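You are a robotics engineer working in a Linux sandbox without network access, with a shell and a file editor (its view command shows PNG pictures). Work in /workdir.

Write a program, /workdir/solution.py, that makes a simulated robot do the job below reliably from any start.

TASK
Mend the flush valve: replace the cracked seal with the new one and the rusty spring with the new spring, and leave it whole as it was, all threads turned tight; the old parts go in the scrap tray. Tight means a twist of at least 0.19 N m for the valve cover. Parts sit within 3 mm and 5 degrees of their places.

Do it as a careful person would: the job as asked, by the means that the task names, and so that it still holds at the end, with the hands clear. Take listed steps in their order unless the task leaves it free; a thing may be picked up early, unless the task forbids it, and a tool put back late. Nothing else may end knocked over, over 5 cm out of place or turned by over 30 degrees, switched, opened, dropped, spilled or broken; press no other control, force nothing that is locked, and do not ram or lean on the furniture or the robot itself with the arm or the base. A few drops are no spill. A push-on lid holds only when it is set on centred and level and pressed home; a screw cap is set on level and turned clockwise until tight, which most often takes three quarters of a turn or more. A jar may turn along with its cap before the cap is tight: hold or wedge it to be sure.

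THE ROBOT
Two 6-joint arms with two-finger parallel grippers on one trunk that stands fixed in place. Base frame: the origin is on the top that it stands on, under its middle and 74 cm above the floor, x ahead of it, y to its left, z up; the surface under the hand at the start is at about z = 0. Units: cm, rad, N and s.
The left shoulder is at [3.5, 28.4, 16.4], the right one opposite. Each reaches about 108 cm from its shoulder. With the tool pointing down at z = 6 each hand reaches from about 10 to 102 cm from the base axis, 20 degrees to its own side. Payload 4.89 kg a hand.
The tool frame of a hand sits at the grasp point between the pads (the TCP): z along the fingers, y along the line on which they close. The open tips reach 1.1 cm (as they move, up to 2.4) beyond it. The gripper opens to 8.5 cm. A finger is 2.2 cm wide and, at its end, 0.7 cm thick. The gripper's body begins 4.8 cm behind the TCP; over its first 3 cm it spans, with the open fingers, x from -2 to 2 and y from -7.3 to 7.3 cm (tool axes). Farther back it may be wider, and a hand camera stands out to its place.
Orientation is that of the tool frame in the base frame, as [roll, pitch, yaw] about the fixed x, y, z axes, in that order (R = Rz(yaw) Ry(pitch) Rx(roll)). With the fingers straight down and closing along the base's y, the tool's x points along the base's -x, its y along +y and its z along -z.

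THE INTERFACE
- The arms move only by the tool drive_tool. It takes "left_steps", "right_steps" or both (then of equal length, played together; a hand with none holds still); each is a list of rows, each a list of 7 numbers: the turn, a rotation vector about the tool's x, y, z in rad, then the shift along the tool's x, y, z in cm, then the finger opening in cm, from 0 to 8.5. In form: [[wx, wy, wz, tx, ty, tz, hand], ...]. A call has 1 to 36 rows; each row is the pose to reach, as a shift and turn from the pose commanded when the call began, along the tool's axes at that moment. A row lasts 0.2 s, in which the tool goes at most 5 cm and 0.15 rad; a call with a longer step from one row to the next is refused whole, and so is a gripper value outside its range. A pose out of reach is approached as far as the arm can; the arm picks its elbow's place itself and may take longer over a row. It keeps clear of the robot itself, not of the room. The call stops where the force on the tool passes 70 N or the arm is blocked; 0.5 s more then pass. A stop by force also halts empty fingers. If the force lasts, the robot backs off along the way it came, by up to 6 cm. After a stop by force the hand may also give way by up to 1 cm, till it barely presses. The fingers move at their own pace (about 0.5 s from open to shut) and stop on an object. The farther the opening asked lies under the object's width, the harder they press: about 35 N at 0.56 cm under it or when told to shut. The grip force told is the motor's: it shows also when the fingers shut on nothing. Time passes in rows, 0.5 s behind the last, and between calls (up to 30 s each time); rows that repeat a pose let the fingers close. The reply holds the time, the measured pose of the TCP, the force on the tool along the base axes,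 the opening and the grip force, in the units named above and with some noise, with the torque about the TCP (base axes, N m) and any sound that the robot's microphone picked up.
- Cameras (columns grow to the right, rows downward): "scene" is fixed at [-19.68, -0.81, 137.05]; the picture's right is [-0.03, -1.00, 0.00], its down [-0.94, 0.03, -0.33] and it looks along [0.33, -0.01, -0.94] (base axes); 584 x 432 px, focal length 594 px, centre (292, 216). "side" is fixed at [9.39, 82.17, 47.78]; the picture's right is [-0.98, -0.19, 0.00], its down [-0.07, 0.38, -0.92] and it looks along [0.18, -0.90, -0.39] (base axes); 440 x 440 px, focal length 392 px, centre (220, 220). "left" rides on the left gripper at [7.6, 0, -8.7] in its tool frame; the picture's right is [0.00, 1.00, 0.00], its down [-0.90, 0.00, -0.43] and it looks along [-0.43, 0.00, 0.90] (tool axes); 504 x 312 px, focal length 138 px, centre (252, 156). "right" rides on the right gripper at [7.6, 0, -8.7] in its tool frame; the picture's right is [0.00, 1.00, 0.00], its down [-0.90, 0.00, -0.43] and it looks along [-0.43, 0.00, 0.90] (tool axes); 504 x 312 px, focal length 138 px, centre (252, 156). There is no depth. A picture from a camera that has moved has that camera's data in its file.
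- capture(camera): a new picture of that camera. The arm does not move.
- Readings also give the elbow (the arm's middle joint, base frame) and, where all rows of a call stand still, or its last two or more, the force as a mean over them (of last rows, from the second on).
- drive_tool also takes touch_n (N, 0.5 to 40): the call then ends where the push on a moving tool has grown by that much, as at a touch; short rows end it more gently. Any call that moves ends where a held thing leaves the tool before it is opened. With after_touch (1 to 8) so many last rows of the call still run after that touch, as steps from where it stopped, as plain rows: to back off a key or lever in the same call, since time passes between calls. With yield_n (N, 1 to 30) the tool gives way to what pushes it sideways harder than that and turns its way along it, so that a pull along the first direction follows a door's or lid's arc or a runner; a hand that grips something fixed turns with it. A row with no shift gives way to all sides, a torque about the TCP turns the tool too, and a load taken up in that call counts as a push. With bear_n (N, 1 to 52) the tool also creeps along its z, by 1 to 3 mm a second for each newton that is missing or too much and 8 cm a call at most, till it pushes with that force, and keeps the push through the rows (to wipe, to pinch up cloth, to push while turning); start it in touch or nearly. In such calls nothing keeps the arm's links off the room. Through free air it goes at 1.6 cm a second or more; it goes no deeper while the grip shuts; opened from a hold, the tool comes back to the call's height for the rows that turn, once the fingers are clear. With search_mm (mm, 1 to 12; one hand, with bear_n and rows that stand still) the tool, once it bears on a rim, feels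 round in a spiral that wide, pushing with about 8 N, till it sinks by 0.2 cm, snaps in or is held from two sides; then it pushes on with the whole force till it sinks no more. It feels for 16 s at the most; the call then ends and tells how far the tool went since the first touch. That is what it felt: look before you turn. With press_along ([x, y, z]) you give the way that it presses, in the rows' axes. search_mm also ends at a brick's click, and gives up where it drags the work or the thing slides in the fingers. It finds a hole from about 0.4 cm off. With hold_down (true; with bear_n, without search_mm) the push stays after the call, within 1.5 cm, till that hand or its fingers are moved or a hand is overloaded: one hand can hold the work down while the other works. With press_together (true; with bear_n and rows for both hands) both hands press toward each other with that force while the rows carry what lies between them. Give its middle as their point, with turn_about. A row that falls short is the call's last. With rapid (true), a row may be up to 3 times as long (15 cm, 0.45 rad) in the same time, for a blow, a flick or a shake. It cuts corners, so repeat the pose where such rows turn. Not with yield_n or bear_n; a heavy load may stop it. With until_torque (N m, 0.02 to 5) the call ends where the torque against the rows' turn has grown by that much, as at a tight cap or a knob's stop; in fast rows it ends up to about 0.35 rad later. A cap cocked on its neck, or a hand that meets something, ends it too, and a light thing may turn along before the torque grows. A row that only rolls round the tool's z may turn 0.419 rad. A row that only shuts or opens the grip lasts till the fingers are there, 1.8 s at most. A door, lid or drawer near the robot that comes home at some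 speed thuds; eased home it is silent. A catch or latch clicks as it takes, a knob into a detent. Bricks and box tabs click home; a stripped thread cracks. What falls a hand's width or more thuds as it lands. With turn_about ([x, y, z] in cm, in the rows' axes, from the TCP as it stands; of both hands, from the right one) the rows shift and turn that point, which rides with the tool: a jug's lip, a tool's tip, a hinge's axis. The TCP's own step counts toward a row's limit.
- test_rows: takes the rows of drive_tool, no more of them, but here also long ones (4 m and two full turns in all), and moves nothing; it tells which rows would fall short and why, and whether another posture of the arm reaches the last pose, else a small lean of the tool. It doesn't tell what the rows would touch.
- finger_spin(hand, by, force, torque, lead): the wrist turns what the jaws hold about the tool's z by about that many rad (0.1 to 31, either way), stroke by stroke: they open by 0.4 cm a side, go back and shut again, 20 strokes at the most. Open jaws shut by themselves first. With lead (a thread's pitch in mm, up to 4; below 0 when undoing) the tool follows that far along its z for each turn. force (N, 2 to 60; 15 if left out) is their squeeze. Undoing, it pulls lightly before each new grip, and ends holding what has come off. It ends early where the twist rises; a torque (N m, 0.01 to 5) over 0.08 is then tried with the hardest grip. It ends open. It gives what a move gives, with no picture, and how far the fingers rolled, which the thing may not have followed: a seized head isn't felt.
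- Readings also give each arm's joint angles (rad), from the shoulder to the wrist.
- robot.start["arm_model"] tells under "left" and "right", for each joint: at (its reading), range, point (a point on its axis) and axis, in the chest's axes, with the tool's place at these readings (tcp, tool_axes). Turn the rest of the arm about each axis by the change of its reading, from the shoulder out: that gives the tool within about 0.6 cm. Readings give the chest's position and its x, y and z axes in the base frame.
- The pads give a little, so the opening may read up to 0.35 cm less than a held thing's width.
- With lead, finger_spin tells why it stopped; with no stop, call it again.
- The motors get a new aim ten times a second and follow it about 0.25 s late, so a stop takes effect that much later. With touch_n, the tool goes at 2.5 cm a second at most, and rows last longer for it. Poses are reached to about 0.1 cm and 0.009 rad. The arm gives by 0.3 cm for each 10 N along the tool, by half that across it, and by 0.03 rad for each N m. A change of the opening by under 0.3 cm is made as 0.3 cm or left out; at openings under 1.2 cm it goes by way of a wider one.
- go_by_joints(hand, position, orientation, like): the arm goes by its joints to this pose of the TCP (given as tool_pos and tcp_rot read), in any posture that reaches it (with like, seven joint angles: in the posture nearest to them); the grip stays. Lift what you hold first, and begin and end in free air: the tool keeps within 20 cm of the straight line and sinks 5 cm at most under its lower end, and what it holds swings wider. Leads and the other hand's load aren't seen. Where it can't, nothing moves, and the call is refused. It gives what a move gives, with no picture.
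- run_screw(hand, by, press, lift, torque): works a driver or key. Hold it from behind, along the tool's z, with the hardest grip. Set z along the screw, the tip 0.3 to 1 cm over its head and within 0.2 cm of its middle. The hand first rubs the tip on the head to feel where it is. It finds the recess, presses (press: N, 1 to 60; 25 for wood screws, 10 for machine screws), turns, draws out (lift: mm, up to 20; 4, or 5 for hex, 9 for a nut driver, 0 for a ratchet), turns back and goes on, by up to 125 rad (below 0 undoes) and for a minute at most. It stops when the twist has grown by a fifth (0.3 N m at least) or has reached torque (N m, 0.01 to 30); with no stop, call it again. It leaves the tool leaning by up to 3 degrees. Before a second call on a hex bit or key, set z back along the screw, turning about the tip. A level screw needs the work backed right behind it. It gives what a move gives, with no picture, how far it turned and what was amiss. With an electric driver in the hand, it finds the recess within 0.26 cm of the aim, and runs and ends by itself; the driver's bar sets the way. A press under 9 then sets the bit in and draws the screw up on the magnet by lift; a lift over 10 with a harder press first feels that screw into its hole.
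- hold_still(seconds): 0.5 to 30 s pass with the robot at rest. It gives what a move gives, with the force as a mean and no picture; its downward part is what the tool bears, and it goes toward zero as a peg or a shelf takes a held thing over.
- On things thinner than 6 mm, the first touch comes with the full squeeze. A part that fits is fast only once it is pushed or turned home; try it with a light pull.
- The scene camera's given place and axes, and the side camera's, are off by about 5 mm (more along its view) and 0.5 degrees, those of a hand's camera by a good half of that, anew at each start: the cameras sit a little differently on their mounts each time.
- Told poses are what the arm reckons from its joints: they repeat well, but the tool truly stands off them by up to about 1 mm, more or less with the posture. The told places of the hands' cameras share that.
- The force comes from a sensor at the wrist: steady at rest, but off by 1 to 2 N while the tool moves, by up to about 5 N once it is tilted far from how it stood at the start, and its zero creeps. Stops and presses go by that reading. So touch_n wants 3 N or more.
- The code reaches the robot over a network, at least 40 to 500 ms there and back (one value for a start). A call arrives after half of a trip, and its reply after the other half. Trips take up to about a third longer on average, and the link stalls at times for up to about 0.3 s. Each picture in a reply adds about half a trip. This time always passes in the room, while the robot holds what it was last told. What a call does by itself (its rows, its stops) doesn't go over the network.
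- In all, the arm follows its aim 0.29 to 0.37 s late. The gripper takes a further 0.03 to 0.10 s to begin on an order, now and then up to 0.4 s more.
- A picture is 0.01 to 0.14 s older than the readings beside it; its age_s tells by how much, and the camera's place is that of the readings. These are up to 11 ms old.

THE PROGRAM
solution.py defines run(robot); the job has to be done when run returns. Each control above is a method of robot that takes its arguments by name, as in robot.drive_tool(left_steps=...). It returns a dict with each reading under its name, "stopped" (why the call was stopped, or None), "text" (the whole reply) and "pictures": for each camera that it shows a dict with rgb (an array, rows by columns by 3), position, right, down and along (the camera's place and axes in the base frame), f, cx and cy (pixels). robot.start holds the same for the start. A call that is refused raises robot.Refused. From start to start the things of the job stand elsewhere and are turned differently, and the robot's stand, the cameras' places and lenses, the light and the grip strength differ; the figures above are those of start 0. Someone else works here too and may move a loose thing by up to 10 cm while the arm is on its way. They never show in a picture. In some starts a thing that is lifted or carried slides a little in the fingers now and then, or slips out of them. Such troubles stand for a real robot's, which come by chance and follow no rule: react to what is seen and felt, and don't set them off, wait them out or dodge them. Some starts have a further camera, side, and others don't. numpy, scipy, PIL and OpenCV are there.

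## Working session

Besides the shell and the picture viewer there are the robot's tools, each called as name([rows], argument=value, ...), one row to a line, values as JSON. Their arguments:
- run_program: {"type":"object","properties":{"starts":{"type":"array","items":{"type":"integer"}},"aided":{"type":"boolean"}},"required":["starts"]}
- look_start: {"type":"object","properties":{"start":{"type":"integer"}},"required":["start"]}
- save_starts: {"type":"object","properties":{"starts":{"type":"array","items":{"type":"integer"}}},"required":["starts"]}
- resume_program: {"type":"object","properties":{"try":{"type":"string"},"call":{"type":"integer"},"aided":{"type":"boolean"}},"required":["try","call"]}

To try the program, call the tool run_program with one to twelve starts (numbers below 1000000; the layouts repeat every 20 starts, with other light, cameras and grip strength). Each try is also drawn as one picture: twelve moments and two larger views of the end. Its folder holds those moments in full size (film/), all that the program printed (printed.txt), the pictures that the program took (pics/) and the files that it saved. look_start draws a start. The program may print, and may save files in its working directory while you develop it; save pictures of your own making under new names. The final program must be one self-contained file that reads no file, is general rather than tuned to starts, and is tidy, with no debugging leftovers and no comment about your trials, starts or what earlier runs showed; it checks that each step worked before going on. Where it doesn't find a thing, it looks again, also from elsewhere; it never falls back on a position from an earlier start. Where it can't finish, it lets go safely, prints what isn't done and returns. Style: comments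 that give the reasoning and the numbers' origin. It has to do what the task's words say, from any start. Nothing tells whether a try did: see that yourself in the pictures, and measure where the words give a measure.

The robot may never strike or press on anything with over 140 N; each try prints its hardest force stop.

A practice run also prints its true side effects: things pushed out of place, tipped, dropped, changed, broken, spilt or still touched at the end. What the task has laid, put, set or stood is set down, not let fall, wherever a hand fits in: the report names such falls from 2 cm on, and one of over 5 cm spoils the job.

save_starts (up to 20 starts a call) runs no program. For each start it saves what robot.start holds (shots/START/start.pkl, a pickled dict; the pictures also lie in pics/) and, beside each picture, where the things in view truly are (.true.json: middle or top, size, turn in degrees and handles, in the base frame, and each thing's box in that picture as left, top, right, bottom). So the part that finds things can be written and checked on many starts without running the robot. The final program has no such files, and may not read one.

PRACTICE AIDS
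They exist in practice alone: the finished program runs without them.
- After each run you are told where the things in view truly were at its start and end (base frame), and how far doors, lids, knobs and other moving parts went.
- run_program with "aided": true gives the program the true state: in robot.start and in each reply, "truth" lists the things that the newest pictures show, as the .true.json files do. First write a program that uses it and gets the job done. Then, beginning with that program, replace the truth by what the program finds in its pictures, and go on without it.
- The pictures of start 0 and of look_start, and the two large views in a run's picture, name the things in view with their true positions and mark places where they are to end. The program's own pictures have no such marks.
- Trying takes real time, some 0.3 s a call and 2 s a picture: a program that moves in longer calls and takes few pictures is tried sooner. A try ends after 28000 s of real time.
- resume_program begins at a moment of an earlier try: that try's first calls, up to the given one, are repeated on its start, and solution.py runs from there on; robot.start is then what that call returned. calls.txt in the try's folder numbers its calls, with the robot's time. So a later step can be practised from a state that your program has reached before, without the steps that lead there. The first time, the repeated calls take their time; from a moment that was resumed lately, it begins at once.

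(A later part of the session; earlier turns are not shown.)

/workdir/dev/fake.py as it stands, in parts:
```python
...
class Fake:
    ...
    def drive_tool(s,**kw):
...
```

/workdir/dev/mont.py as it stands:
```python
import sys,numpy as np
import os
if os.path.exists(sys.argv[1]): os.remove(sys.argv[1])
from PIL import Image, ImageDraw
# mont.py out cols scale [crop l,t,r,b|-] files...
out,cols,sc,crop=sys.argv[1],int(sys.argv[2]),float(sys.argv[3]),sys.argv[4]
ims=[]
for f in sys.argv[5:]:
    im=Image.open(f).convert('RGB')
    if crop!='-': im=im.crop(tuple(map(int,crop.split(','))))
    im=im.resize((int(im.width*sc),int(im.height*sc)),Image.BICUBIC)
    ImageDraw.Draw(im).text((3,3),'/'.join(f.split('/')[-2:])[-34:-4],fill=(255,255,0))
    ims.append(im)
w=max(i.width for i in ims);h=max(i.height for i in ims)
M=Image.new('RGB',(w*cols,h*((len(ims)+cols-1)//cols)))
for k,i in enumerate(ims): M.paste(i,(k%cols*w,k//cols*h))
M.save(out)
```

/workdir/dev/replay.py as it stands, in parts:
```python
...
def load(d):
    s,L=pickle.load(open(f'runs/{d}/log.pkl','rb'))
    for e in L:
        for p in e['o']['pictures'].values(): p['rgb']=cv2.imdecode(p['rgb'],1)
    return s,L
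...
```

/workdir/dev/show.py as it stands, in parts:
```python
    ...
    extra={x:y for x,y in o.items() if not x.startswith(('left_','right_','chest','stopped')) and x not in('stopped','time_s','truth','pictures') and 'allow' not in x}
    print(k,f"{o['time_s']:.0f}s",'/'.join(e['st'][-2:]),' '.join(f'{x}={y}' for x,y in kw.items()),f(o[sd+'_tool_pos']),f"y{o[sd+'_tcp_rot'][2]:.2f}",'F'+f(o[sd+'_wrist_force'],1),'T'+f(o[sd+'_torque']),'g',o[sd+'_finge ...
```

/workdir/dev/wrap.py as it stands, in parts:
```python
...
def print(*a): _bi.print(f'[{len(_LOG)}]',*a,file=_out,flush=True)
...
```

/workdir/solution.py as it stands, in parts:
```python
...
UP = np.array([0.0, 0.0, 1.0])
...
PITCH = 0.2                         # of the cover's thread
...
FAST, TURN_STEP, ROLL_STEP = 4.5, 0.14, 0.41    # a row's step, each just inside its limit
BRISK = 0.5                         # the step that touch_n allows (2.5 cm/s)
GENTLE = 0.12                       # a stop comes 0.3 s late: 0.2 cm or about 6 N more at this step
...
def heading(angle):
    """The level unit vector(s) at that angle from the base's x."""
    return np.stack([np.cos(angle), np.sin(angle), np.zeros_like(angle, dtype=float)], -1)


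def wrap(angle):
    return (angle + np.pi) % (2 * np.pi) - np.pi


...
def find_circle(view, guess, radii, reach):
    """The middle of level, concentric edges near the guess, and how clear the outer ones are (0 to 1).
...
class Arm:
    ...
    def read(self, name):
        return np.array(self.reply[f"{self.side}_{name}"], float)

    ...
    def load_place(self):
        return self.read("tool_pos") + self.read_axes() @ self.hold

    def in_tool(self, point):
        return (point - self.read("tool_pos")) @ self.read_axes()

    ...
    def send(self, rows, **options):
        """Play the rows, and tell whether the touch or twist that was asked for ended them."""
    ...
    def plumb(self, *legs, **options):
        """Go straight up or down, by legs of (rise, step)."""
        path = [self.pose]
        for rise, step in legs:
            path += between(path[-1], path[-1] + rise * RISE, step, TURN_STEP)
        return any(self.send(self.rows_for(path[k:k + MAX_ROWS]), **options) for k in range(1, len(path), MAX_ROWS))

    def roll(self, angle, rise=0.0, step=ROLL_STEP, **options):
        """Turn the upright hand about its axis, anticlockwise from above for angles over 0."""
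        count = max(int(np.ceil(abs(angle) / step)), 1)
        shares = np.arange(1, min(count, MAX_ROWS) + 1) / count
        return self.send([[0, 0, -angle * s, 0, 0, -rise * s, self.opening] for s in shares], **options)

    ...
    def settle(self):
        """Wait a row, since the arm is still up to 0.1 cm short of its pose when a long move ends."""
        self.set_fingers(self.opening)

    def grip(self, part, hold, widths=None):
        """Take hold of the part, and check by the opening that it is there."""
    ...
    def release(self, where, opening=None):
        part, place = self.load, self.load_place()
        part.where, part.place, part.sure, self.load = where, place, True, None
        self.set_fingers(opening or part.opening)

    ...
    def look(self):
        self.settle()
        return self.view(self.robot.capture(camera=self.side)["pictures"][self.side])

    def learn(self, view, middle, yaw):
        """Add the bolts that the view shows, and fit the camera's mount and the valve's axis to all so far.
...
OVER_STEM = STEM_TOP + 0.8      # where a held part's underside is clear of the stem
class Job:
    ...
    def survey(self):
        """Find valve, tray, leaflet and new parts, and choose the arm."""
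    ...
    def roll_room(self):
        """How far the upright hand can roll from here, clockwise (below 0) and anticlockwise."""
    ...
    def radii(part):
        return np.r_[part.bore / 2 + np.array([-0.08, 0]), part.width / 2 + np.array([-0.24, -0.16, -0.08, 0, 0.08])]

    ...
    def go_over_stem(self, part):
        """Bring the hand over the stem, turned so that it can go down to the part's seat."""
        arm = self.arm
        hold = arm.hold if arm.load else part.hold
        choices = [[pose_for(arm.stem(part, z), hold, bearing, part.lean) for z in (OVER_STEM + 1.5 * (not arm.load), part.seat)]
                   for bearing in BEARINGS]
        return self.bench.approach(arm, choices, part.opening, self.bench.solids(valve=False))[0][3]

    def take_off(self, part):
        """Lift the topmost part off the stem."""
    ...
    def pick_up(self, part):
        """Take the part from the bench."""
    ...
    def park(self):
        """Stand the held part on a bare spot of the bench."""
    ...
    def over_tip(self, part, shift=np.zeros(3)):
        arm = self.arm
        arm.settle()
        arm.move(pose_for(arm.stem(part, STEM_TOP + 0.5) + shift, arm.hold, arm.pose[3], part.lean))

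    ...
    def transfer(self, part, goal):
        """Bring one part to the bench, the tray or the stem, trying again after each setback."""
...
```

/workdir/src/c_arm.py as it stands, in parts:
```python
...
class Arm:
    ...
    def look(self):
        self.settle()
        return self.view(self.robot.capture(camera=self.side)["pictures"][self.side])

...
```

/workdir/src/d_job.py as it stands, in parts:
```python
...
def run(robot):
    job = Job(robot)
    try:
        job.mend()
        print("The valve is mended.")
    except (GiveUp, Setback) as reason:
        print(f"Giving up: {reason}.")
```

```bash
cd /workdir; cat > dev/slides.py <<'E'
import pickle,sys,numpy as np
from scipy.spatial.transform import Rotation
np.set_printoptions(precision=2,suppress=True,linewidth=250)
for d in sys.argv[1:]:
    s,L=pickle.load(open(f'{d}/log.pkl','rb')); last=None; n=0
    for k,e in enumerate(L,1):
        o=e['o']
        if e['n']!='drive_tool': continue
        sd='left' if 'left_steps' in e['kw'] else 'right'
        if e['kw'][sd+'_steps'][-1][6]>0: last=None; continue
        p=np.array(o[sd+'_tool_pos']); R=Rotation.from_euler('xyz',o[sd+'_tcp_rot']).as_matrix()
        T={t['name']:t for t in o.get('truth',[]) if 'centre' in t}
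        if 'left the tool' in (o['stopped'] or ''): print(d,k,o['time_s'],'SLIP',last and last[0],o['stopped'][:20],p,o.get('heard'),last and last[0] in T and (T[last[0]]['centre'],T[last[0]]['size'])); last=None; continue
        if not T: continue
        if last is None:
            nm=min(T,key=lambda m:np.linalg.norm(T[m]['centre']-p-R@[-1,0,2])); n+=1
        else: nm=last[0]
        if nm not in T: continue
        q=(T[nm]['centre']-p)@R
        if last is not None and np.linalg.norm(q-last[1])>0.2: print(d,k,o['time_s'],e['st'][-2:],nm,'tool',q-last[1],'world',R@(q-last[1]),T[nm]['size'])
        last=nm,q
    print(d,'grips',n)
E
python3 dev/slides.py runs/013*; python3 - <<'E'
import pickle
s,L=pickle.load(open('runs/013_start7/log.pkl','rb'))
print([t for t in L[199]['o']['truth'] if t['name']=='piston'],[t for t in L[188]['o']['truth'] if t['name']=='piston'],[t for t in L[251]['o']['truth'] if t['name']=='piston'])
E
ls runs/013_start7/pics | head -80 | tr '\n' ' '
```

```text
runs/013_start0 grips 14
runs/013_start1 grips 14
runs/013_start16 grips 14
runs/013_start2 grips 15
runs/013_start3 163 341.5 ['approach', 'move'] cracked seal tool [-0.18 -0.04  0.16] world [ 0.06  0.01 -0.24] [4.0, 3.8, 1.0]
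runs/013_start3 190 392.1 ['approach', 'move'] cracked seal tool [-0.3  -0.06  0.2 ] world [ 0.12 -0.02 -0.34] [4.0, 3.8, 1.0]
runs/013_start3 grips 14
runs/013_start7 194 326.7 SLIP piston stopped in row 5 (ri [14.74 11.17 23.25] None ([9.7, 22.6, 0.7], [3.7, 3.5, 1.4])
runs/013_start7 242 370.1 SLIP piston stopped in row 11 (l [14.59 10.7  29.02] thud ([12.2, 16.6, 0.7], [3.7, 3.5, 1.4])
runs/013_start7 grips 17
[{'name': 'piston', 'centre': [9.7, 22.6, 0.7], 'size': [3.7, 3.5, 1.4], 'yaw': 162.0, 'tilt': 0, 'foot_top_z': [0.0, 1.4]}] [{'name': 'piston', 'centre': [14.1, 11.0, 0.7], 'size': [3.7, 3.5, 1.4], 'yaw': 180.0, 'tilt': 0, 'foot_top_z': [0.0, 1.4]}] [{'name': 'piston', 'centre': [12.2, 16.6, 0.7], 'size': [3.7, 3.5, 1.4], 'yaw': -165.0, 'tilt': 0, 'foot_top_z': [0.0, 1.4]}]
000_left.json 000_left.png 000_right.json 000_right.png 000_scene.json 000_scene.png 000_side.json 000_side.png 010_right.json 010_right.png 014_right.json 014_right.png 017_right.json 017_right.png 021_right.json 021_right.png 082_right.json 082_right.png 095_right.json 095_right.png 104_right.json 104_right.png 113_right.json 113_right.png 126_right.json 126_right.png 144_right.json 144_right.png 153_right.json 153_right.png 162_right.json 162_right.png 169_right.json 169_right.png 183_right.json 183_right.png 190_right.json 190_right.png 203_right.json 203_right.png 211_right.json 211_right.png 222_right.json 222_right.png 234_right.json 234_right.png 256_left.json 256_left.png 259_left.json 259_left.png 262_left.json 262_left.png 265_left.json 265_left.png 269_left.json 269_left.png 284_left.json 284_left.png 288_left.json 288_left.png 299_left.json 299_left.png 
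```

```bash
cd /workdir; P=runs/013_start7/pics; python3 dev/mont.py pics/m.png 6 2.5 212,60,292,160 $P/{162,169,211,222}_right.png $P/{269,288,299}_left.png $P/{082,095,113,126,144}_right.png && ls pics/m.png; cat runs/013_start7/printed.txt | tail -5; sed -n '190,196p' runs/013_start7/calls.txt | cut -c1-200
```

```text
pics/m.png
real 556 cpu 7 ["[272] Giving up: the piston can't be brought to the stem."]
190 320.9 s drive_tool
191 323.0 s drive_tool
192 324.9 s drive_tool
193 325.0 s test_rows
194 326.7 s drive_tool
195 328.1 s drive_tool
196 329.0 s drive_tool
```

View /workdir/pics/m.png

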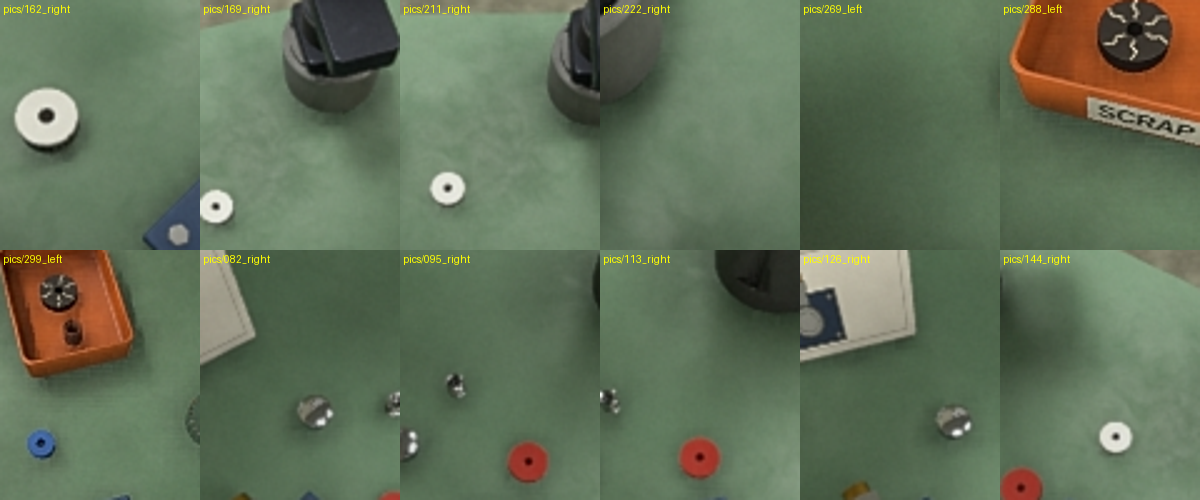

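```bash
cd /workdir; cat > dev/pic.py <<'E'
# pic.py cols scale crop(l,t,r,b|-|c) RUN:call ...  -> pics/m.png
import pickle,sys,os,numpy as np,cv2
if os.path.exists('pics/m.png'): os.remove('pics/m.png')
cols,sc,crop=int(sys.argv[1]),float(sys.argv[2]),sys.argv[3]
if crop=='c': crop='217,152,287,222'
C={}; ims=[]; run=None
for a in sys.argv[4:]:
    if ':' in a: run,a=a.split(':')
    if run not in C: C[run]=pickle.load(open(f'runs/{run}/log.pkl','rb'))[1]
    im=cv2.imdecode(list(C[run][int(a)-1]['o']['pictures'].values())[0]['rgb'],1)[...,::-1]
    if crop!='-': l,t,r,b=map(int,crop.split(',')); im=im[t:b,l:r]
    im=cv2.resize(np.ascontiguousarray(im),None,fx=sc,fy=sc,interpolation=cv2.INTER_CUBIC)
    cv2.putText(im,f'{run[-7:]}:{a}',(2,10),0,0.35,(0,255,255)); ims.append(im)
h=max(i.shape[0] for i in ims); w=max(i.shape[1] for i in ims)
M=np.zeros((h*((len(ims)+cols-1)//cols),w*cols,3),np.uint8)
for k,i in enumerate(ims): M[k//cols*h:k//cols*h+i.shape[0],k%cols*w:k%cols*w+i.shape[1]]=i
cv2.imwrite('pics/m.png',M); print(M.shape)
E
python3 dev/pic.py 5 3.5 c 013_start7:189 234 252 262 134 141 160 179 013_start2:177 194
```

```text
(490, 1225, 3)
```

View /workdir/pics/m.png

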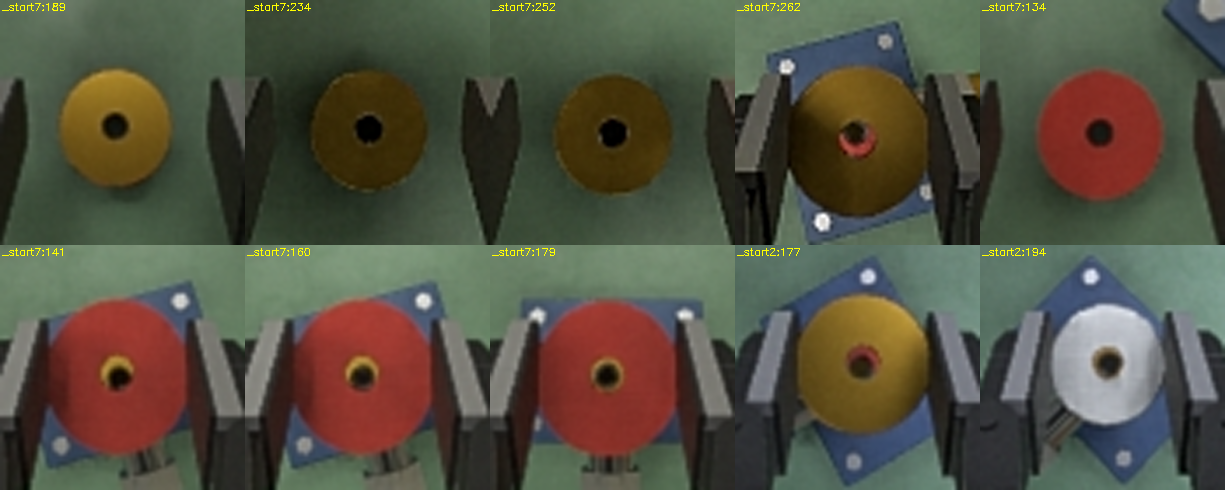

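```bash
cd /workdir; cat > dev/x1.py <<'E'

def _mend(self):
    T={t['name']:t for t in self.robot.start['truth']}; sx=T['new seal']['centre'][0]
    self.survey(); arm=self.arm
    if sx>20:
        self.transfer(self.button,'bench')
        part=self.new_seal; self.pick_up(part); self.go_over_stem(part)
        view=arm.look(); arm.learn(view,*self.bench.valve)
        seen,clear=find_circle(view,arm.load_place()+part.height*UP,self.radii(part),0.7); arm.hold=arm.in_tool(seen-part.height*UP)
        for n,off in enumerate((0.12,0.22,0.35)):
            for m,mode in enumerate('ACB'):
                self.over_tip(part,off*heading(np.float64(n*2.1)))
                down=(-UP@arm.axes).tolist()
                if mode=='A': arm.plumb((-1.8,0.15),touch_n=12)
                if mode=='C': arm.plumb((-1.8,0.15),touch_n=10,yield_n=1.5)
                if mode=='B': arm.send([[0,0,0,0,0,0,0]]*2,bear_n=8,search_mm=5,press_along=down)
                print(off,mode,arm.load_place(),arm.pose)
                arm.settle(); arm.plumb((OVER_STEM-arm.load_place()[2],BRISK))
        self.park(); return
    b=self.button; self.take_off(b); self.over_tip(b)
    arm.plumb((-2.0,GENTLE),touch_n=4)
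    for _ in range(14):
        arm.plumb((-0.15,0.15))
        if arm.read('wrist_force')[2]>26: break
    for _ in range(14):
        arm.plumb((0.15,0.15))
        if arm.reply.get('heard'): break
    arm.plumb((OVER_STEM-arm.load_place()[2],BRISK)); self.park()
    c=self.cover; self.take_off(c)
    ahead,back=self.roll_room(); print(ahead,back); arm.roll(back); self.over_tip(c)
    arm.plumb((7.9+2.8-arm.load_place()[2],BRISK),(-3.3,0.2),touch_n=6)
    stroke=back-ahead
    for _ in range(8):
        tight=arm.roll(-stroke,bear_n=5,until_torque=0.15) if sx<9.95 else arm.roll(-stroke,-PITCH*stroke/6.28,until_torque=0.15)
        arm.settle(); arm.release('stem')
        arm.roll(wrap(0)+min(self.roll_room()[1],stroke)); arm.grip(c,c.hold)
        if tight: break
    for _ in range(25):
        arm.roll(-0.04)
        if arm.reply.get('heard') or abs(arm.read('torque')[2])>2.5: break
    arm.release('stem'); arm.plumb((12,FAST))
Job.mend=_mend
E
cat src/*.py dev/x1.py dev/wrap.py > solution.py
```

```text
(no output)
```

run_program(starts=[0,1,2,7], aided=true)

```text
start 0: the program ran to its end; ended at 139 s after 105 calls; force stops 0; side effects: fv cover is still touched; picture: runs/014_start0/film.png
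truly, at the start (base frame, cm): new seal middle [9.9, -20.9, 0.5], turned 164.0 degrees; new spring middle [16.2, -30.9, 1.0], turned -36.0 degrees; valve cover middle [19.3, 0.0, 11.5], turned -90.0 degrees; push button middle [19.3, 0.0, 17.6], turned -90.0 degrees; scrap top [22.8, 27.0, 0.4], turned -90.0 degrees; leaflet middle [44.5, -13.8, 13.3], turned -108.0 degrees
truly, at the end (base frame, cm): new seal middle [9.9, -20.9, 0.5], turned 164.0 degrees; new spring middle [16.2, -30.9, 1.0], turned -36.0 degrees; valve cover middle [19.3, 0.0, 11.8], turned -26.0 degrees; push button middle [19.0, -14.1, 1.2], turned -90.0 degrees; scrap top [22.8, 27.0, 0.4], turned -90.0 degrees; leaflet middle [44.5, -13.8, 13.3], turned -108.0 degrees; scrap tray middle [22.8, 27.0, 1.5], turned -90.0 degrees
real 163 cpu 3 ['[105] Giving up: the right arm fell short of a pose.']

start 1: the program ran to its end; ended at 150 s after 108 calls; force stops 0; side effects: fv cover is still touched; picture: runs/014_start1/film.png
truly, at the start (base frame, cm): new seal middle [10.0, -22.8, 0.5], turned 114.0 degrees; new spring middle [29.9, -14.7, 1.0], turned 59.0 degrees; valve cover middle [24.3, -5.0, 11.5], turned -90.0 degrees; push button middle [24.3, -5.0, 17.6], turned -90.0 degrees; scrap top [27.8, 22.0, 0.4], turned -90.0 degrees; leaflet middle [58.8, -12.0, 13.3], turned -91.0 degrees
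truly, at the end (base frame, cm): new seal middle [10.0, -22.8, 0.5], turned 114.0 degrees; new spring middle [29.9, -14.7, 1.0], turned 59.0 degrees; valve cover middle [24.3, -5.0, 11.8], turned -37.0 degrees; push button middle [17.0, 8.0, 1.2], turned -75.0 degrees; scrap top [27.8, 22.0, 0.4], turned -90.0 degrees; scrap tray middle [27.8, 22.0, 1.5], turned -90.0 degrees; leaflet middle [58.8, -12.0, 13.3], turned -91.0 degrees
real 171 cpu 3 ['[108] Giving up: the right arm fell short of a pose.']

start 2: the program ran to its end; ended at 137 s after 89 calls; force stops 0; side effects: none; picture: runs/014_start2/film.png
truly, at the start (base frame, cm): new seal middle [34.9, -26.9, 0.5], turned 67.0 degrees; new spring middle [22.5, -40.6, 1.0], turned 78.0 degrees; valve cover middle [24.3, -15.0, 11.5], turned -90.0 degrees; push button middle [24.3, -15.0, 17.6], turned -90.0 degrees; scrap top [27.8, 12.0, 0.4], turned -90.0 degrees; leaflet middle [58.0, -16.8, 13.3], turned -82.0 degrees
truly, at the end (base frame, cm): new seal middle [35.1, -4.0, 0.5], turned 109.0 degrees; new spring middle [22.5, -40.6, 1.0], turned 78.0 degrees; valve cover middle [24.3, -15.0, 11.5], turned -90.0 degrees; push button middle [18.0, -2.0, 1.2], turned -60.0 degrees; scrap top [27.8, 12.0, 0.4], turned -90.0 degrees; scrap tray middle [27.8, 12.0, 1.5], turned -90.0 degrees; leaflet middle [58.0, -16.8, 13.3], turned -82.0 degrees
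real 163 cpu 3 ['[89] The valve is mended.']

start 7: the program ran to its end; ended at 137 s after 88 calls; force stops 0; side effects: none; picture: runs/014_start7/film.png
truly, at the start (base frame, cm): new seal middle [21.2, -20.4, 0.5], turned 22.0 degrees; new spring middle [28.8, -28.7, 1.0], turned -166.0 degrees; valve cover middle [24.3, -10.0, 11.5], turned -90.0 degrees; push button middle [24.3, -10.0, 17.6], turned -90.0 degrees; scrap top [27.8, 17.0, 0.4], turned -90.0 degrees; leaflet middle [60.0, -6.4, 13.3], turned -105.0 degrees; scrap tray middle [27.8, 17.0, 1.5], turned -90.0 degrees
truly, at the end (base frame, cm): new seal middle [17.9, 3.1, 0.5], turned 98.0 degrees; new spring middle [28.8, -28.7, 1.0], turned -166.0 degrees; valve cover middle [24.3, -10.0, 11.5], turned -90.0 degrees; push button middle [34.0, -22.0, 1.2], turned -105.0 degrees; scrap top [27.8, 17.0, 0.4], turned -90.0 degrees; scrap tray middle [27.8, 17.0, 1.5], turned -90.0 degrees; leaflet middle [60.0, -6.4, 13.3], turned -105.0 degrees
real 170 cpu 3 ['[88] The valve is mended.']
```

```bash
cd /workdir; sed -i "s/' '.join(f'{x}={y}' for x,y in kw.items())/' '.join(f'{x}={y}' for x,y in kw.items() if x!='press_along')/" dev/show.py; for s in 2 7; do python3 dev/show.py 014_start$s 38 86 "new seal" | grep -v "settle\|_mend/plumb  (" | sed 's/ T([^)]*)//'; done; python3 dev/show.py 014_start1 24 52 button | sed 's/ T([^)]*)//' | grep -v "approach\|take_off\|release"; for s in 0 1; do python3 dev/show.py 014_start$s 86 110 cover; done
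```

```text
38 53s approach/move  (24.52 -15.60 21.06) y2.09 F(-0.7 -1.2 0.1) g 3.8 32.1   new seal(24.2 -15.0 18.9)97
40 capture right look new seal(24.2 -15.0 18.9)97
42 56s over_tip/move  (24.80 -15.43 20.63) y2.10 F(-1.1 -1.8 0.0) g 3.8 31.8   new seal(24.5 -14.9 18.5)97
43 58s _mend/plumb touch_n=12 (24.83 -15.44 20.12) y2.09 F(-1.2 -1.1 1.1) g 3.8 32.5 STOP row 9: touch  new seal(24.5 -14.9 18.0)97
47 62s over_tip/move  (24.80 -15.45 20.79) y2.10 F(-1.2 -1.3 0.1) g 3.8 31.7   new seal(24.5 -14.9 18.6)97
48 65s _mend/plumb touch_n=10 yield_n=1.5 (24.84 -15.43 20.11) y2.10 F(-1.9 -1.1 2.2) g 3.8 31.7 STOP row 8: touch  new seal(24.5 -14.9 18.0)97
52 69s over_tip/move  (24.78 -15.42 20.75) y2.10 F(-1.3 -0.3 -0.3) g 3.8 32.0   new seal(24.5 -14.9 18.6)97
53 75s _mend bear_n=8 search_mm=5 (24.65 -15.53 18.26) y2.09 F(-1.3 -1.2 1.0) g 3.8 31.9 STOP row 2: it sank and bears again, or is held from two sides {'the right tool went since the first touch': [-0.15, -0.11, -1.84]} new seal(24.3 -15.0 16.1)97
57 80s over_tip/move  (24.51 -15.28 20.77) y2.09 F(-1.6 -0.9 0.2) g 3.8 31.8   new seal(24.2 -14.7 18.6)97
58 83s _mend/plumb touch_n=12 (24.55 -15.20 20.12) y2.09 F(-1.1 -0.5 0.9) g 3.8 32.0 STOP row 9: touch  new seal(24.2 -14.7 18.0)97
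62 87s over_tip/move  (24.52 -15.23 20.74) y2.10 F(-2.3 -1.1 0.9) g 3.8 31.2   new seal(24.2 -14.7 18.6)97
63 89s _mend/plumb touch_n=10 yield_n=1.5 (24.65 -15.24 20.10) y2.10 F(-1.2 -1.4 1.6) g 3.8 31.8 STOP row 8: touch  new seal(24.3 -14.7 18.0)97
67 93s over_tip/move  (24.59 -15.24 20.75) y2.10 F(-1.5 -0.9 -0.1) g 3.8 31.8   new seal(24.3 -14.7 18.6)97
68 100s _mend bear_n=8 search_mm=5 (24.16 -15.26 20.06) y2.10 F(-3.5 -2.1 3.2) g 3.8 31.7 STOP row 2: it sank and bears again, or is held from two sides {'the right tool went since the first touch': [-0.44, -0.03, -0.05]} new seal(23.9 -14.7 17.9)96
72 104s over_tip/move  (24.45 -15.77 20.69) y2.10 F(-1.1 -0.8 -0.2) g 3.8 31.0   new seal(24.2 -15.2 18.6)96
73 107s _mend/plumb touch_n=12 (24.53 -15.74 20.15) y2.10 F(-1.4 -0.8 1.3) g 3.8 31.8 STOP row 8: touch  new seal(24.2 -15.2 18.0)96
77 111s over_tip/move  (24.54 -15.75 20.73) y2.10 F(-1.1 -0.2 0.0) g 3.8 31.6   new seal(24.2 -15.2 18.6)96
78 113s _mend/plumb touch_n=10 yield_n=1.5 (24.50 -15.72 20.15) y2.10 F(-1.2 -0.1 2.1) g 3.8 32.3 STOP row 8: touch  new seal(24.2 -15.2 18.0)95
82 117s over_tip/move  (24.51 -15.72 20.73) y2.10 F(-1.6 -1.2 0.5) g 3.8 31.5   new seal(24.2 -15.2 18.6)95
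83 126s _mend bear_n=8 search_mm=5 (24.60 -15.60 18.23) y2.10 F(-0.9 -0.4 1.9) g 3.8 31.5 STOP row 2: it sank and bears again, or is held from two sides {'the right tool went since the first touch': [0.15, 0.1, -1.92]} new seal(24.3 -15.0 16.1)95
39 capture right look new seal(24.1 -10.0 18.9)53
41 54s over_tip/move  (25.04 -10.09 20.66) y2.88 F(-0.1 0.5 0.0) g 3.72 30.9   new seal(24.3 -9.9 18.6)53
42 57s _mend/plumb touch_n=12 (25.00 -10.14 19.89) y2.88 F(0.1 0.0 -0.7) g 3.72 30.8 STOP row 10: touch  new seal(24.3 -9.9 17.8)53
46 61s over_tip/move  (25.00 -10.09 20.75) y2.88 F(0.3 1.0 -0.1) g 3.72 30.3   new seal(24.3 -9.9 18.6)53
47 65s _mend/plumb touch_n=10 yield_n=1.5 (24.97 -10.11 18.93) y2.88 F(0.2 1.0 0.4) g 3.72 30.2   new seal(24.3 -9.9 16.8)53
51 69s over_tip/move  (25.06 -10.06 20.69) y2.88 F(0.3 1.1 -0.1) g 3.72 30.7   new seal(24.4 -9.9 18.6)53
52 74s _mend bear_n=8 search_mm=5 (25.03 -10.18 18.20) y2.88 F(0.3 1.3 1.1) g 3.72 30.5 STOP row 2: it sank and bears again, or is held from two sides {'the right tool went since the first touch': [-0.02, -0.07, -1.73]} new seal(24.3 -10.0 16.1)53
56 79s over_tip/move  (24.79 -9.86 20.72) y2.88 F(0.0 1.1 -0.1) g 3.72 30.7   new seal(24.1 -9.7 18.6)53
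57 82s _mend/plumb touch_n=12 (24.78 -9.86 20.05) y2.88 F(-0.2 0.8 1.5) g 3.72 30.4 STOP row 9: touch  new seal(24.1 -9.7 18.0)53
61 86s over_tip/move  (24.70 -9.85 20.69) y2.88 F(0.0 1.1 0.2) g 3.72 30.7   new seal(24.0 -9.7 18.6)53
62 88s _mend/plumb touch_n=10 yield_n=1.5 (24.66 -9.85 20.07) y2.88 F(0.1 1.0 1.5) g 3.72 30.1 STOP row 8: touch  new seal(24.0 -9.7 18.0)53
66 92s over_tip/move  (24.78 -9.83 20.73) y2.88 F(0.1 1.2 0.1) g 3.72 30.6   new seal(24.1 -9.7 18.6)53
67 100s _mend bear_n=8 search_mm=5 (24.97 -10.17 18.21) y2.88 F(0.1 1.6 1.2) g 3.72 30.0 STOP row 2: it sank and bears again, or is held from two sides {'the right tool went since the first touch': [0.19, -0.31, -1.85]} new seal(24.2 -10.0 16.1)53
71 105s over_tip/move  (24.73 -10.39 20.68) y2.88 F(0.1 0.9 0.0) g 3.72 29.8   new seal(24.0 -10.2 18.6)53
72 107s _mend/plumb touch_n=12 (24.72 -10.36 20.05) y2.88 F(0.0 1.3 0.8) g 3.72 30.3 STOP row 9: touch  new seal(24.0 -10.2 18.0)53
76 111s over_tip/move  (24.75 -10.37 20.74) y2.88 F(0.0 1.2 -0.2) g 3.72 30.3   new seal(24.0 -10.2 18.6)53
77 114s _mend/plumb touch_n=10 yield_n=1.5 (24.71 -10.36 20.07) y2.88 F(0.5 1.2 1.5) g 3.72 30.5 STOP row 9: touch  new seal(24.0 -10.2 18.0)53
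81 118s over_tip/move  (24.73 -10.36 20.66) y2.88 F(0.3 1.1 -0.2) g 3.72 30.5   new seal(24.0 -10.2 18.6)54
82 126s _mend bear_n=8 search_mm=5 (24.98 -10.21 18.22) y2.87 F(0.3 1.3 1.2) g 3.72 30.5 STOP row 2: it sank and bears again, or is held from two sides {'the right tool went since the first touch': [0.27, 0.18, -1.84]} new seal(24.3 -10.0 16.1)53
86 133s approach/move  (18.55 3.49 5.64) y-2.62 F(0.1 -0.4 0.1) g 3.72 30.3   new seal(17.9 3.1 3.5)98
25 30s settle/set_fingers  (24.26 -5.02 21.07) y2.09 F(0.6 0.8 0.0) g 3.36 22.5   push butt(24.3 -5.0 19.5)-90
26 31s over_tip/move  (24.19 -5.11 20.81) y2.09 F(0.0 0.2 0.1) g 3.36 21.2   push butt(24.2 -5.1 19.2)-90
27 34s _mend/plumb touch_n=4 (24.24 -5.03 20.01) y2.09 F(0.0 1.0 -0.5) g 3.36 21.4 STOP row 10: touch  push butt(24.3 -5.0 18.4)-90
28 35s _mend/plumb  (24.24 -5.05 19.96) y2.09 F(1.3 3.2 0.7) g 3.36 21.6   push butt(24.3 -5.0 18.4)-90
29 36s _mend/plumb  (24.25 -5.04 19.82) y2.09 F(2.0 4.3 1.7) g 3.36 21.8   push butt(24.3 -5.0 18.2)-90
30 36s _mend/plumb  (24.28 -5.02 19.61) y2.09 F(0.7 1.4 0.4) g 3.36 21.3   push butt(24.3 -5.0 18.0)-90
31 37s _mend/plumb  (24.27 -5.03 19.56) y2.09 F(1.5 2.9 1.2) g 3.36 21.9   push butt(24.3 -5.0 18.0)-90
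32 38s _mend/plumb  (24.26 -5.04 19.39) y2.09 F(2.9 2.6 1.0) g 3.36 21.2   push butt(24.3 -5.0 17.8)-90
33 39s _mend/plumb  (24.26 -5.03 19.33) y2.09 F(3.8 1.2 3.3) g 3.36 21.6   push butt(24.3 -5.0 17.7)-90
34 40s _mend/plumb  (24.27 -5.04 19.31) y2.09 F(0.8 1.8 7.0) g 3.36 21.6   push butt(24.3 -5.0 17.7)-90
35 41s _mend/plumb  (24.26 -5.03 19.31) y2.09 F(2.6 -0.3 9.9) g 3.36 21.6   push butt(24.3 -5.0 17.7)-90
36 42s _mend/plumb  (24.30 -4.99 19.21) y2.09 F(0.1 1.4 12.9) g 3.36 21.5  {'heard': 'snap'} push butt(24.3 -5.0 17.6)-90
37 43s _mend/plumb  (24.30 -4.99 19.21) y2.09 F(1.6 -1.6 15.4) g 3.36 21.7   push butt(24.3 -5.0 17.6)-90
38 44s _mend/plumb  (24.29 -4.99 19.18) y2.09 F(0.4 -2.7 19.5) g 3.36 21.2   push butt(24.3 -5.0 17.6)-90
39 45s _mend/plumb  (24.29 -4.99 19.05) y2.09 F(0.3 -2.4 19.6) g 3.36 21.7   push butt(24.3 -5.0 17.6)-90
40 46s _mend/plumb  (24.29 -4.99 18.95) y2.09 F(-2.5 -0.9 19.4) g 3.36 22.2   push butt(24.3 -5.0 17.6)-90
41 46s _mend/plumb  (24.28 -5.00 18.74) y2.09 F(-2.1 -1.3 20.0) g 3.36 21.9   push butt(24.3 -5.0 17.6)-90
42 47s _mend/plumb  (24.28 -5.00 18.74) y2.09 F(-1.1 -0.2 15.2) g 3.36 21.1   push butt(24.3 -5.0 17.6)-90
43 48s _mend/plumb  (24.28 -5.00 18.74) y2.09 F(-0.7 0.3 12.6) g 3.36 21.5   push butt(24.3 -5.0 17.6)-90
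44 49s _mend/plumb  (24.28 -5.00 18.74) y2.09 F(0.4 1.5 7.3) g 3.36 21.2   push butt(24.3 -5.0 17.6)-90
45 50s _mend/plumb  (24.28 -5.00 18.74) y2.09 F(1.0 2.0 4.8) g 3.36 21.6   push butt(24.3 -5.0 17.6)-90
46 51s _mend/plumb  (24.28 -5.00 18.74) y2.09 F(2.2 3.5 -0.3) g 3.36 21.5   push butt(24.3 -5.0 17.6)-90
47 52s _mend/plumb  (24.28 -5.00 18.74) y2.09 F(2.3 3.7 -3.0) g 3.36 21.4   push butt(24.3 -5.0 17.6)-90
48 53s _mend/plumb  (24.27 -5.00 18.74) y2.09 F(3.5 5.1 -8.3) g 3.36 21.2   push butt(24.3 -5.0 17.6)-90
49 54s _mend/plumb  (24.27 -5.00 18.74) y2.09 F(4.0 5.6 -10.9) g 3.36 21.3   push butt(24.3 -5.0 17.6)-90
50 55s _mend/plumb  (24.27 -5.00 18.75) y2.09 F(4.9 6.7 -15.7) g 3.36 21.3   push butt(24.3 -5.0 17.6)-90
51 56s _mend/plumb  (24.27 -5.00 18.75) y2.09 F(5.5 7.3 -18.4) g 3.36 20.8   push butt(24.3 -5.0 17.6)-90
52 56s _mend/plumb  (24.21 -5.09 19.63) y2.09 F(0.0 0.3 -0.3) g 3.36 21.6  {'heard': 'pop'} push butt(24.2 -5.1 18.5)-90
90 118s _mend/roll  (19.26 0.02 24.99) y0.67 F(-0.6 0.0 -2.4) T(-0.01 -0.10 0.01) g 5.59 34.6   valve cov(19.3 0.0 22.6)125
91 118s settle/set_fingers  (19.26 0.02 25.03) y0.68 F(-0.3 0.0 -2.2) T(-0.02 -0.05 0.01) g 5.59 34.7   valve cov(19.3 0.0 22.7)125
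92 119s over_tip/move  (19.34 0.08 24.67) y0.68 F(-0.5 0.0 -2.0) T(0.00 -0.08 -0.01) g 5.59 35.1   valve cov(19.3 0.0 22.3)125
93 126s _mend/plumb touch_n=6 (19.31 0.06 14.42) y0.68 F(-0.1 0.4 -2.5) T(-0.06 -0.04 -0.02) g 5.59 34.5 STOP row 31: touch  valve cov(19.3 0.0 12.1)125
94 130s _mend/roll bear_n=5 until_torque=0.15 (19.29 0.06 14.30) y2.36 F(-0.5 0.4 0.7) T(-0.02 -0.06 0.06) g 5.59 34.3   valve cov(19.3 0.0 11.9)-139
95 130s settle/set_fingers  (19.29 0.06 14.30) y2.36 F(-0.2 0.4 0.4) T(-0.03 -0.05 -0.01) g 5.59 34.5   valve cov(19.3 0.0 11.9)-139
96 131s release/set_fingers  (19.30 0.03 14.19) y2.36 F(-0.5 0.2 0.1) T(-0.05 -0.09 0.00) g 6.92 0.0   valve cov(19.3 0.0 11.9)-139
103 134s _mend/roll  (19.37 0.06 14.16) y-0.92 F(-0.5 0.0 0.2) T(-0.03 -0.08 0.03) g 6.92 0.1   valve cov(19.3 0.0 11.9)-139
104 136s grip/set_fingers  (19.32 0.03 14.16) y-0.92 F(-0.4 0.1 0.4) T(-0.02 -0.03 -0.02) g 5.55 35.0   valve cov(19.3 0.0 11.9)-139
105 139s _mend/roll bear_n=5 until_torque=0.15 (19.29 0.05 14.04) y1.03 F(-1.2 -0.6 5.7) T(-0.05 -0.01 0.06) g 5.55 34.9  {'right hand out of reach, approached as far as the arm can': 'row 12 (row 12: joint 6 at its end (1 is at the shoulder); short by 0.0 cm and 0.279 ra valve cov(19.3 0.0 11.8)-26
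86 121s unscrew/plumb touch_n=10 (24.31 -5.03 15.13) y-1.09 F(-1.0 1.3 -2.7) T(0.00 0.03 -0.01) g 5.61 22.4   valve cov(24.4 -5.1 12.7)25
87 126s take_off/plumb touch_n=15 (24.28 -5.06 25.08) y-1.09 F(0.1 0.1 -2.6) T(-0.01 0.04 -0.01) g 5.61 21.6   valve cov(24.3 -5.2 22.7)25
93 128s _mend/roll  (24.28 -5.05 25.09) y0.51 F(0.3 0.0 -2.5) T(-0.01 0.06 -0.01) g 5.61 21.8   valve cov(24.4 -5.0 22.7)116
94 128s settle/set_fingers  (24.27 -5.06 25.11) y0.52 F(0.1 0.0 -2.7) T(0.00 0.04 0.00) g 5.61 21.8   valve cov(24.4 -5.0 22.7)116
95 129s over_tip/move  (24.20 -4.99 24.66) y0.52 F(-0.2 -0.4 -1.9) T(0.06 -0.01 0.01) g 5.61 21.4   valve cov(24.3 -5.0 22.2)116
96 136s _mend/plumb touch_n=6 (24.24 -5.04 14.52) y0.52 F(0.0 -0.3 -1.5) T(0.03 0.02 -0.02) g 5.61 21.2 STOP row 31: touch  valve cov(24.3 -5.0 12.1)116
97 139s _mend/roll until_torque=0.15 (24.31 -5.04 14.39) y2.19 F(4.5 2.7 -4.7) T(-0.04 0.01 0.05) g 5.61 21.6   valve cov(24.3 -5.0 11.9)-148
98 140s settle/set_fingers  (24.31 -5.04 14.39) y2.19 F(4.4 2.3 -4.2) T(-0.02 0.00 0.05) g 5.61 21.7   valve cov(24.3 -5.0 11.9)-148
99 142s release/set_fingers  (24.32 -5.04 14.39) y2.19 F(-0.6 0.4 -0.3) T(-0.06 -0.06 0.00) g 6.95 0.0   valve cov(24.3 -5.0 11.9)-148
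106 145s _mend/roll  (24.21 -5.00 14.36) y-1.09 F(0.7 -0.5 0.2) T(0.08 0.11 -0.01) g 6.95 0.0   valve cov(24.3 -5.0 11.9)-148
107 147s grip/set_fingers  (24.25 -4.98 14.39) y-1.09 F(2.2 2.6 0.1) T(0.22 -0.09 -0.03) g 5.61 21.7   valve cov(24.3 -5.0 11.9)-148
108 150s _mend/roll until_torque=0.15 (24.25 -5.04 14.24) y0.86 F(-0.7 5.9 -0.2) T(-0.08 0.09 0.05) g 5.61 22.3  {'right hand out of reach, approached as far as the arm can': 'row 12 (row 12: joint 6 at its end (1 is at the shoulder); short by 0.2 cm and 0.262 ra valve cov(24.3 -5.0 11.8)-37
```

```bash
cd /workdir; cat > dev/x2.py <<'E'

def run(robot):
    def go(a,g,n=1,rise=0,**k): return robot.drive_tool(right_steps=[[0,0,a*i/n,0,0,-rise*i/n,g] for i in range(1,n+1)],**k)
    key="right joints allow a turn about the tool's z of"
    for _ in range(5):
        o=go(3.6,0,18,bear_n=4,until_torque=0.15)
        go(0,0)
        if o['stopped']: break
        go(0,6.9); go(-3.6,6.9,9); go(0,0)
    go(0,6.9); o=go(0,6.9); b=4.0-o[key][0] if key in o else 1.0
    go(-b,6.9,9); go(0,0)
    for _ in range(30):
        o=go(0.04,0)
        if o.get('heard'): break
    go(0,6.9); go(0,0); go(1.2,0,3); go(0,6.9); go(0,0)
    for _ in range(12): go(-0.04,0)
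E
cat src/*.py dev/x2.py dev/wrap.py > solution.py
```

```text
(no output)
```

resume_program(try="014_start0", call=104, aided=true)

```text
start 0: the program ran to its end; ended at 222 s after 68 calls; force stops 0; side effects: fv cover is still touched; picture: runs/015_start0/film.png
truly, at the start (base frame, cm): new seal middle [9.9, -20.9, 0.5], turned 164.0 degrees; new spring middle [16.2, -30.9, 1.0], turned -36.0 degrees; valve cover middle [19.3, 0.0, 11.5], turned -90.0 degrees; push button middle [19.3, 0.0, 17.6], turned -90.0 degrees; scrap top [22.8, 27.0, 0.4], turned -90.0 degrees; leaflet middle [44.5, -13.8, 13.3], turned -108.0 degrees
truly, at the end (base frame, cm): new seal middle [9.9, -20.9, 0.5], turned 164.0 degrees; new spring middle [16.2, -30.9, 1.0], turned -36.0 degrees; valve cover middle [19.3, 0.0, 11.5], turned 151.0 degrees; push button middle [19.0, -14.1, 1.2], turned -90.0 degrees; scrap top [22.8, 27.0, 0.4], turned -90.0 degrees; leaflet middle [44.5, -13.8, 13.3], turned -108.0 degrees; scrap tray middle [22.8, 27.0, 1.5], turned -90.0 degrees
real 278 cpu 1 []
```

```bash
cd /workdir; python3 dev/show.py 015_start0 1 68 cover | sed 's/valve cov//; s/ go //' | awk 'NR<28 || NR%3==0 || (NR>50 && NR<62)'
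```

```text
1 140sbear_n=4 until_torque=0.15 (19.30 0.07 14.06) y1.76 F(-0.7 0.0 3.8) T(-0.04 -0.06 0.05) g 5.55 34.1   (19.3 0.0 11.8)15
2 141s (19.30 0.07 14.06) y1.76 F(-0.5 -0.1 4.0) T(-0.03 -0.05 0.05) g 5.55 34.2   (19.3 0.0 11.8)15
3 142s (19.28 0.05 13.91) y1.76 F(-0.3 0.2 0.3) T(-0.04 -0.05 0.01) g 6.92 0.1   (19.3 0.0 11.8)15
4 144s (19.31 0.05 13.88) y-0.92 F(-0.3 0.0 0.1) T(-0.01 -0.04 0.00) g 6.92 0.1   (19.3 0.0 11.8)15
5 146s (19.30 0.04 13.90) y-0.92 F(-0.4 0.0 0.1) T(0.00 -0.05 0.02) g 5.59 35.2   (19.3 0.0 11.8)15
6 150sbear_n=4 until_torque=0.15 (19.29 0.04 13.80) y1.75 F(-1.3 -0.9 5.9) T(-0.05 -0.08 0.06) g 5.59 34.6   (19.3 0.0 11.7)168
7 151s (19.29 0.04 13.80) y1.75 F(-1.0 -0.8 6.1) T(-0.06 -0.03 0.06) g 5.59 34.2   (19.3 0.0 11.7)168
8 153s (19.29 0.03 13.79) y1.75 F(-0.5 0.2 -0.1) T(-0.01 -0.07 0.02) g 6.92 0.1   (19.3 0.0 11.7)168
9 155s (19.27 0.07 13.63) y-0.93 F(-0.2 0.3 -0.1) T(-0.04 -0.04 0.00) g 6.92 0.2   (19.3 0.0 11.7)168
10 157s (19.28 0.08 13.65) y-0.93 F(0.1 0.5 0.1) T(-0.06 -0.01 0.01) g 5.59 34.3   (19.3 0.0 11.7)168
11 162sbear_n=4 until_torque=0.15 (19.30 0.01 13.54) y1.76 F(-1.5 -3.9 3.5) T(-0.04 -0.06 0.06) g 5.59 35.1   (19.3 0.0 11.6)-38
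12 162s (19.30 0.01 13.54) y1.76 F(-1.6 -4.0 3.4) T(-0.04 -0.08 0.07) g 5.59 35.1   (19.3 0.0 11.6)-38
13 164s (19.30 0.00 13.54) y1.76 F(-0.4 0.4 -0.3) T(-0.06 -0.06 0.03) g 6.92 0.2   (19.3 0.0 11.6)-38
14 166s (19.29 0.10 13.44) y-0.92 F(-0.4 0.2 0.1) T(-0.05 -0.05 0.00) g 6.92 0.1   (19.3 0.0 11.6)-38
15 168s (19.26 0.09 13.43) y-0.92 F(-4.2 -0.1 0.5) T(0.01 -0.10 0.01) g 5.59 34.7   (19.3 0.0 11.6)-38
16 172sbear_n=4 until_torque=0.15 (19.34 0.01 13.31) y2.19 F(-1.2 0.1 -0.1) T(-0.01 -0.09 -0.22) g 5.59 34.2 STOP row 18: the torque grew by the amount asked  (19.3 0.0 11.5)140
17 173s (19.34 0.01 13.31) y2.19 F(-0.7 0.2 -0.1) T(-0.05 -0.15 -0.17) g 5.59 34.2   (19.3 0.0 11.5)140
18 174s (19.35 0.01 13.31) y2.20 F(-0.4 0.0 -0.1) T(-0.01 -0.06 0.00) g 6.95 0.0   (19.3 0.0 11.5)140
19 175s (19.35 0.01 13.31) y2.20 F(-0.3 0.2 -0.3) T(-0.04 -0.05 0.00) g 6.95 0.1   (19.3 0.0 11.5)140
20 178s (19.34 0.02 13.30) y-1.13 F(-0.2 -0.2 -0.3) T(0.01 -0.02 0.02) g 6.95 0.0   (19.3 0.0 11.5)140
21 179s (19.33 0.02 13.31) y-1.13 F(-0.6 0.0 -0.3) T(-0.04 -0.06 -0.01) g 5.47 34.2   (19.3 0.0 11.5)140
22 180s (19.33 0.02 13.31) y-1.17 F(-0.4 -0.1 -0.2) T(0.00 -0.04 0.22) g 5.47 34.1   (19.3 0.0 11.5)138
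23 181s (19.32 0.02 13.30) y-1.21 F(-0.3 0.3 0.1) T(-0.09 -0.06 0.25) g 5.47 34.9   (19.3 0.0 11.5)136
24 182s (19.32 0.02 13.30) y-1.24 F(-0.4 -0.1 -0.2) T(-0.02 -0.06 0.28) g 5.47 34.5   (19.3 0.0 11.5)134
25 183s (19.32 0.02 13.30) y-1.28 F(-0.2 -0.1 -0.5) T(-0.03 -0.06 0.30) g 5.47 35.1   (19.3 0.0 11.5)132
26 184s (19.32 0.02 13.30) y-1.32 F(-0.1 0.1 -0.2) T(-0.07 -0.03 0.34) g 5.47 34.7   (19.3 0.0 11.5)130
27 184s (19.32 0.02 13.30) y-1.36 F(-0.3 0.0 0.3) T(-0.05 -0.05 0.36) g 5.47 34.7   (19.3 0.0 11.5)127
30 187s (19.31 0.04 13.29) y-1.46 F(0.4 -0.2 0.1) T(0.01 -0.01 0.89) g 5.47 35.0   (19.3 0.0 11.5)124
33 190s (19.30 -0.00 13.26) y-1.60 F(0.1 0.6 0.0) T(-0.06 -0.05 0.61) g 5.59 34.8   (19.3 0.0 11.5)124
36 192s (19.30 0.02 13.26) y-1.72 F(0.0 0.1 -0.1) T(-0.02 -0.05 0.39) g 5.59 34.4   (19.3 0.0 11.5)124
39 195s (19.31 0.05 13.29) y-1.85 F(-0.4 1.2 0.2) T(-0.03 -0.06 0.08) g 5.47 34.3   (19.3 0.0 11.5)124
42 197s (19.32 0.07 13.28) y-1.94 F(0.7 0.7 -0.2) T(-0.05 -0.06 0.84) g 5.51 35.0   (19.3 0.0 11.5)124
45 200s (19.29 -0.01 13.28) y-2.08 F(-3.4 0.9 0.1) T(0.00 -0.05 0.57) g 5.59 34.3   (19.3 0.0 11.5)124
48 202s (19.30 0.02 13.27) y-2.20 F(-0.6 -0.1 -0.3) T(-0.01 -0.07 0.30) g 5.55 34.7   (19.3 0.0 11.5)124
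51 205s (19.28 0.00 13.29) y-2.32 F(-1.4 0.3 0.3) T(-0.07 -0.04 0.30) g 5.47 34.5   (19.3 0.0 11.5)124
52 206s (19.38 -0.01 13.28) y-2.33 F(-0.5 0.4 -0.2) T(-0.08 -0.06 -0.02) g 6.92 0.0   (19.3 0.0 11.5)124
53 208s (19.33 0.04 13.31) y-2.33 F(-0.5 4.1 -0.1) T(-0.06 -0.07 0.02) g 5.43 34.9   (19.3 0.0 11.5)124
54 210s (19.33 0.02 13.25) y2.76 F(-1.1 1.5 0.1) T(0.08 -0.03 0.32) g 5.59 33.3   (19.3 0.0 11.5)124
55 211s (19.34 0.04 13.35) y2.75 F(-0.3 -0.1 -0.5) T(0.02 -0.02 -0.02) g 6.92 0.1   (19.3 0.0 11.5)124
56 212s (19.34 0.04 13.37) y2.75 F(-0.4 0.0 -0.3) T(-0.03 -0.04 0.01) g 5.55 34.4   (19.3 0.0 11.5)124
57 213s (19.34 0.04 13.37) y2.78 F(-0.7 0.5 0.1) T(-0.04 -0.04 -0.36) g 5.55 34.9   (19.3 0.0 11.5)125
58 214s (19.34 0.04 13.37) y2.82 F(-0.4 0.4 -0.1) T(-0.03 -0.01 -0.35) g 5.55 34.8   (19.3 0.0 11.5)127
59 215s (19.34 0.04 13.37) y2.86 F(-0.7 0.1 -0.2) T(0.00 -0.06 -0.35) g 5.55 34.6   (19.3 0.0 11.5)130
60 216s (19.34 0.04 13.37) y2.90 F(-0.5 -0.2 -0.1) T(0.02 -0.04 -0.33) g 5.55 34.6   (19.3 0.0 11.5)132
61 216s (19.34 0.04 13.37) y2.94 F(-0.2 0.2 -0.3) T(-0.03 -0.02 -0.29) g 5.55 34.8   (19.3 0.0 11.5)134
63 218s (19.34 0.05 13.38) y3.02 F(-0.5 0.1 -0.7) T(-0.01 -0.05 -0.23) g 5.55 34.4   (19.3 0.0 11.5)139
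66 221s (19.34 0.05 13.38) y-3.14 F(-0.5 0.3 -0.4) T(-0.04 -0.07 -0.14) g 5.55 34.7   (19.3 0.0 11.5)146
```

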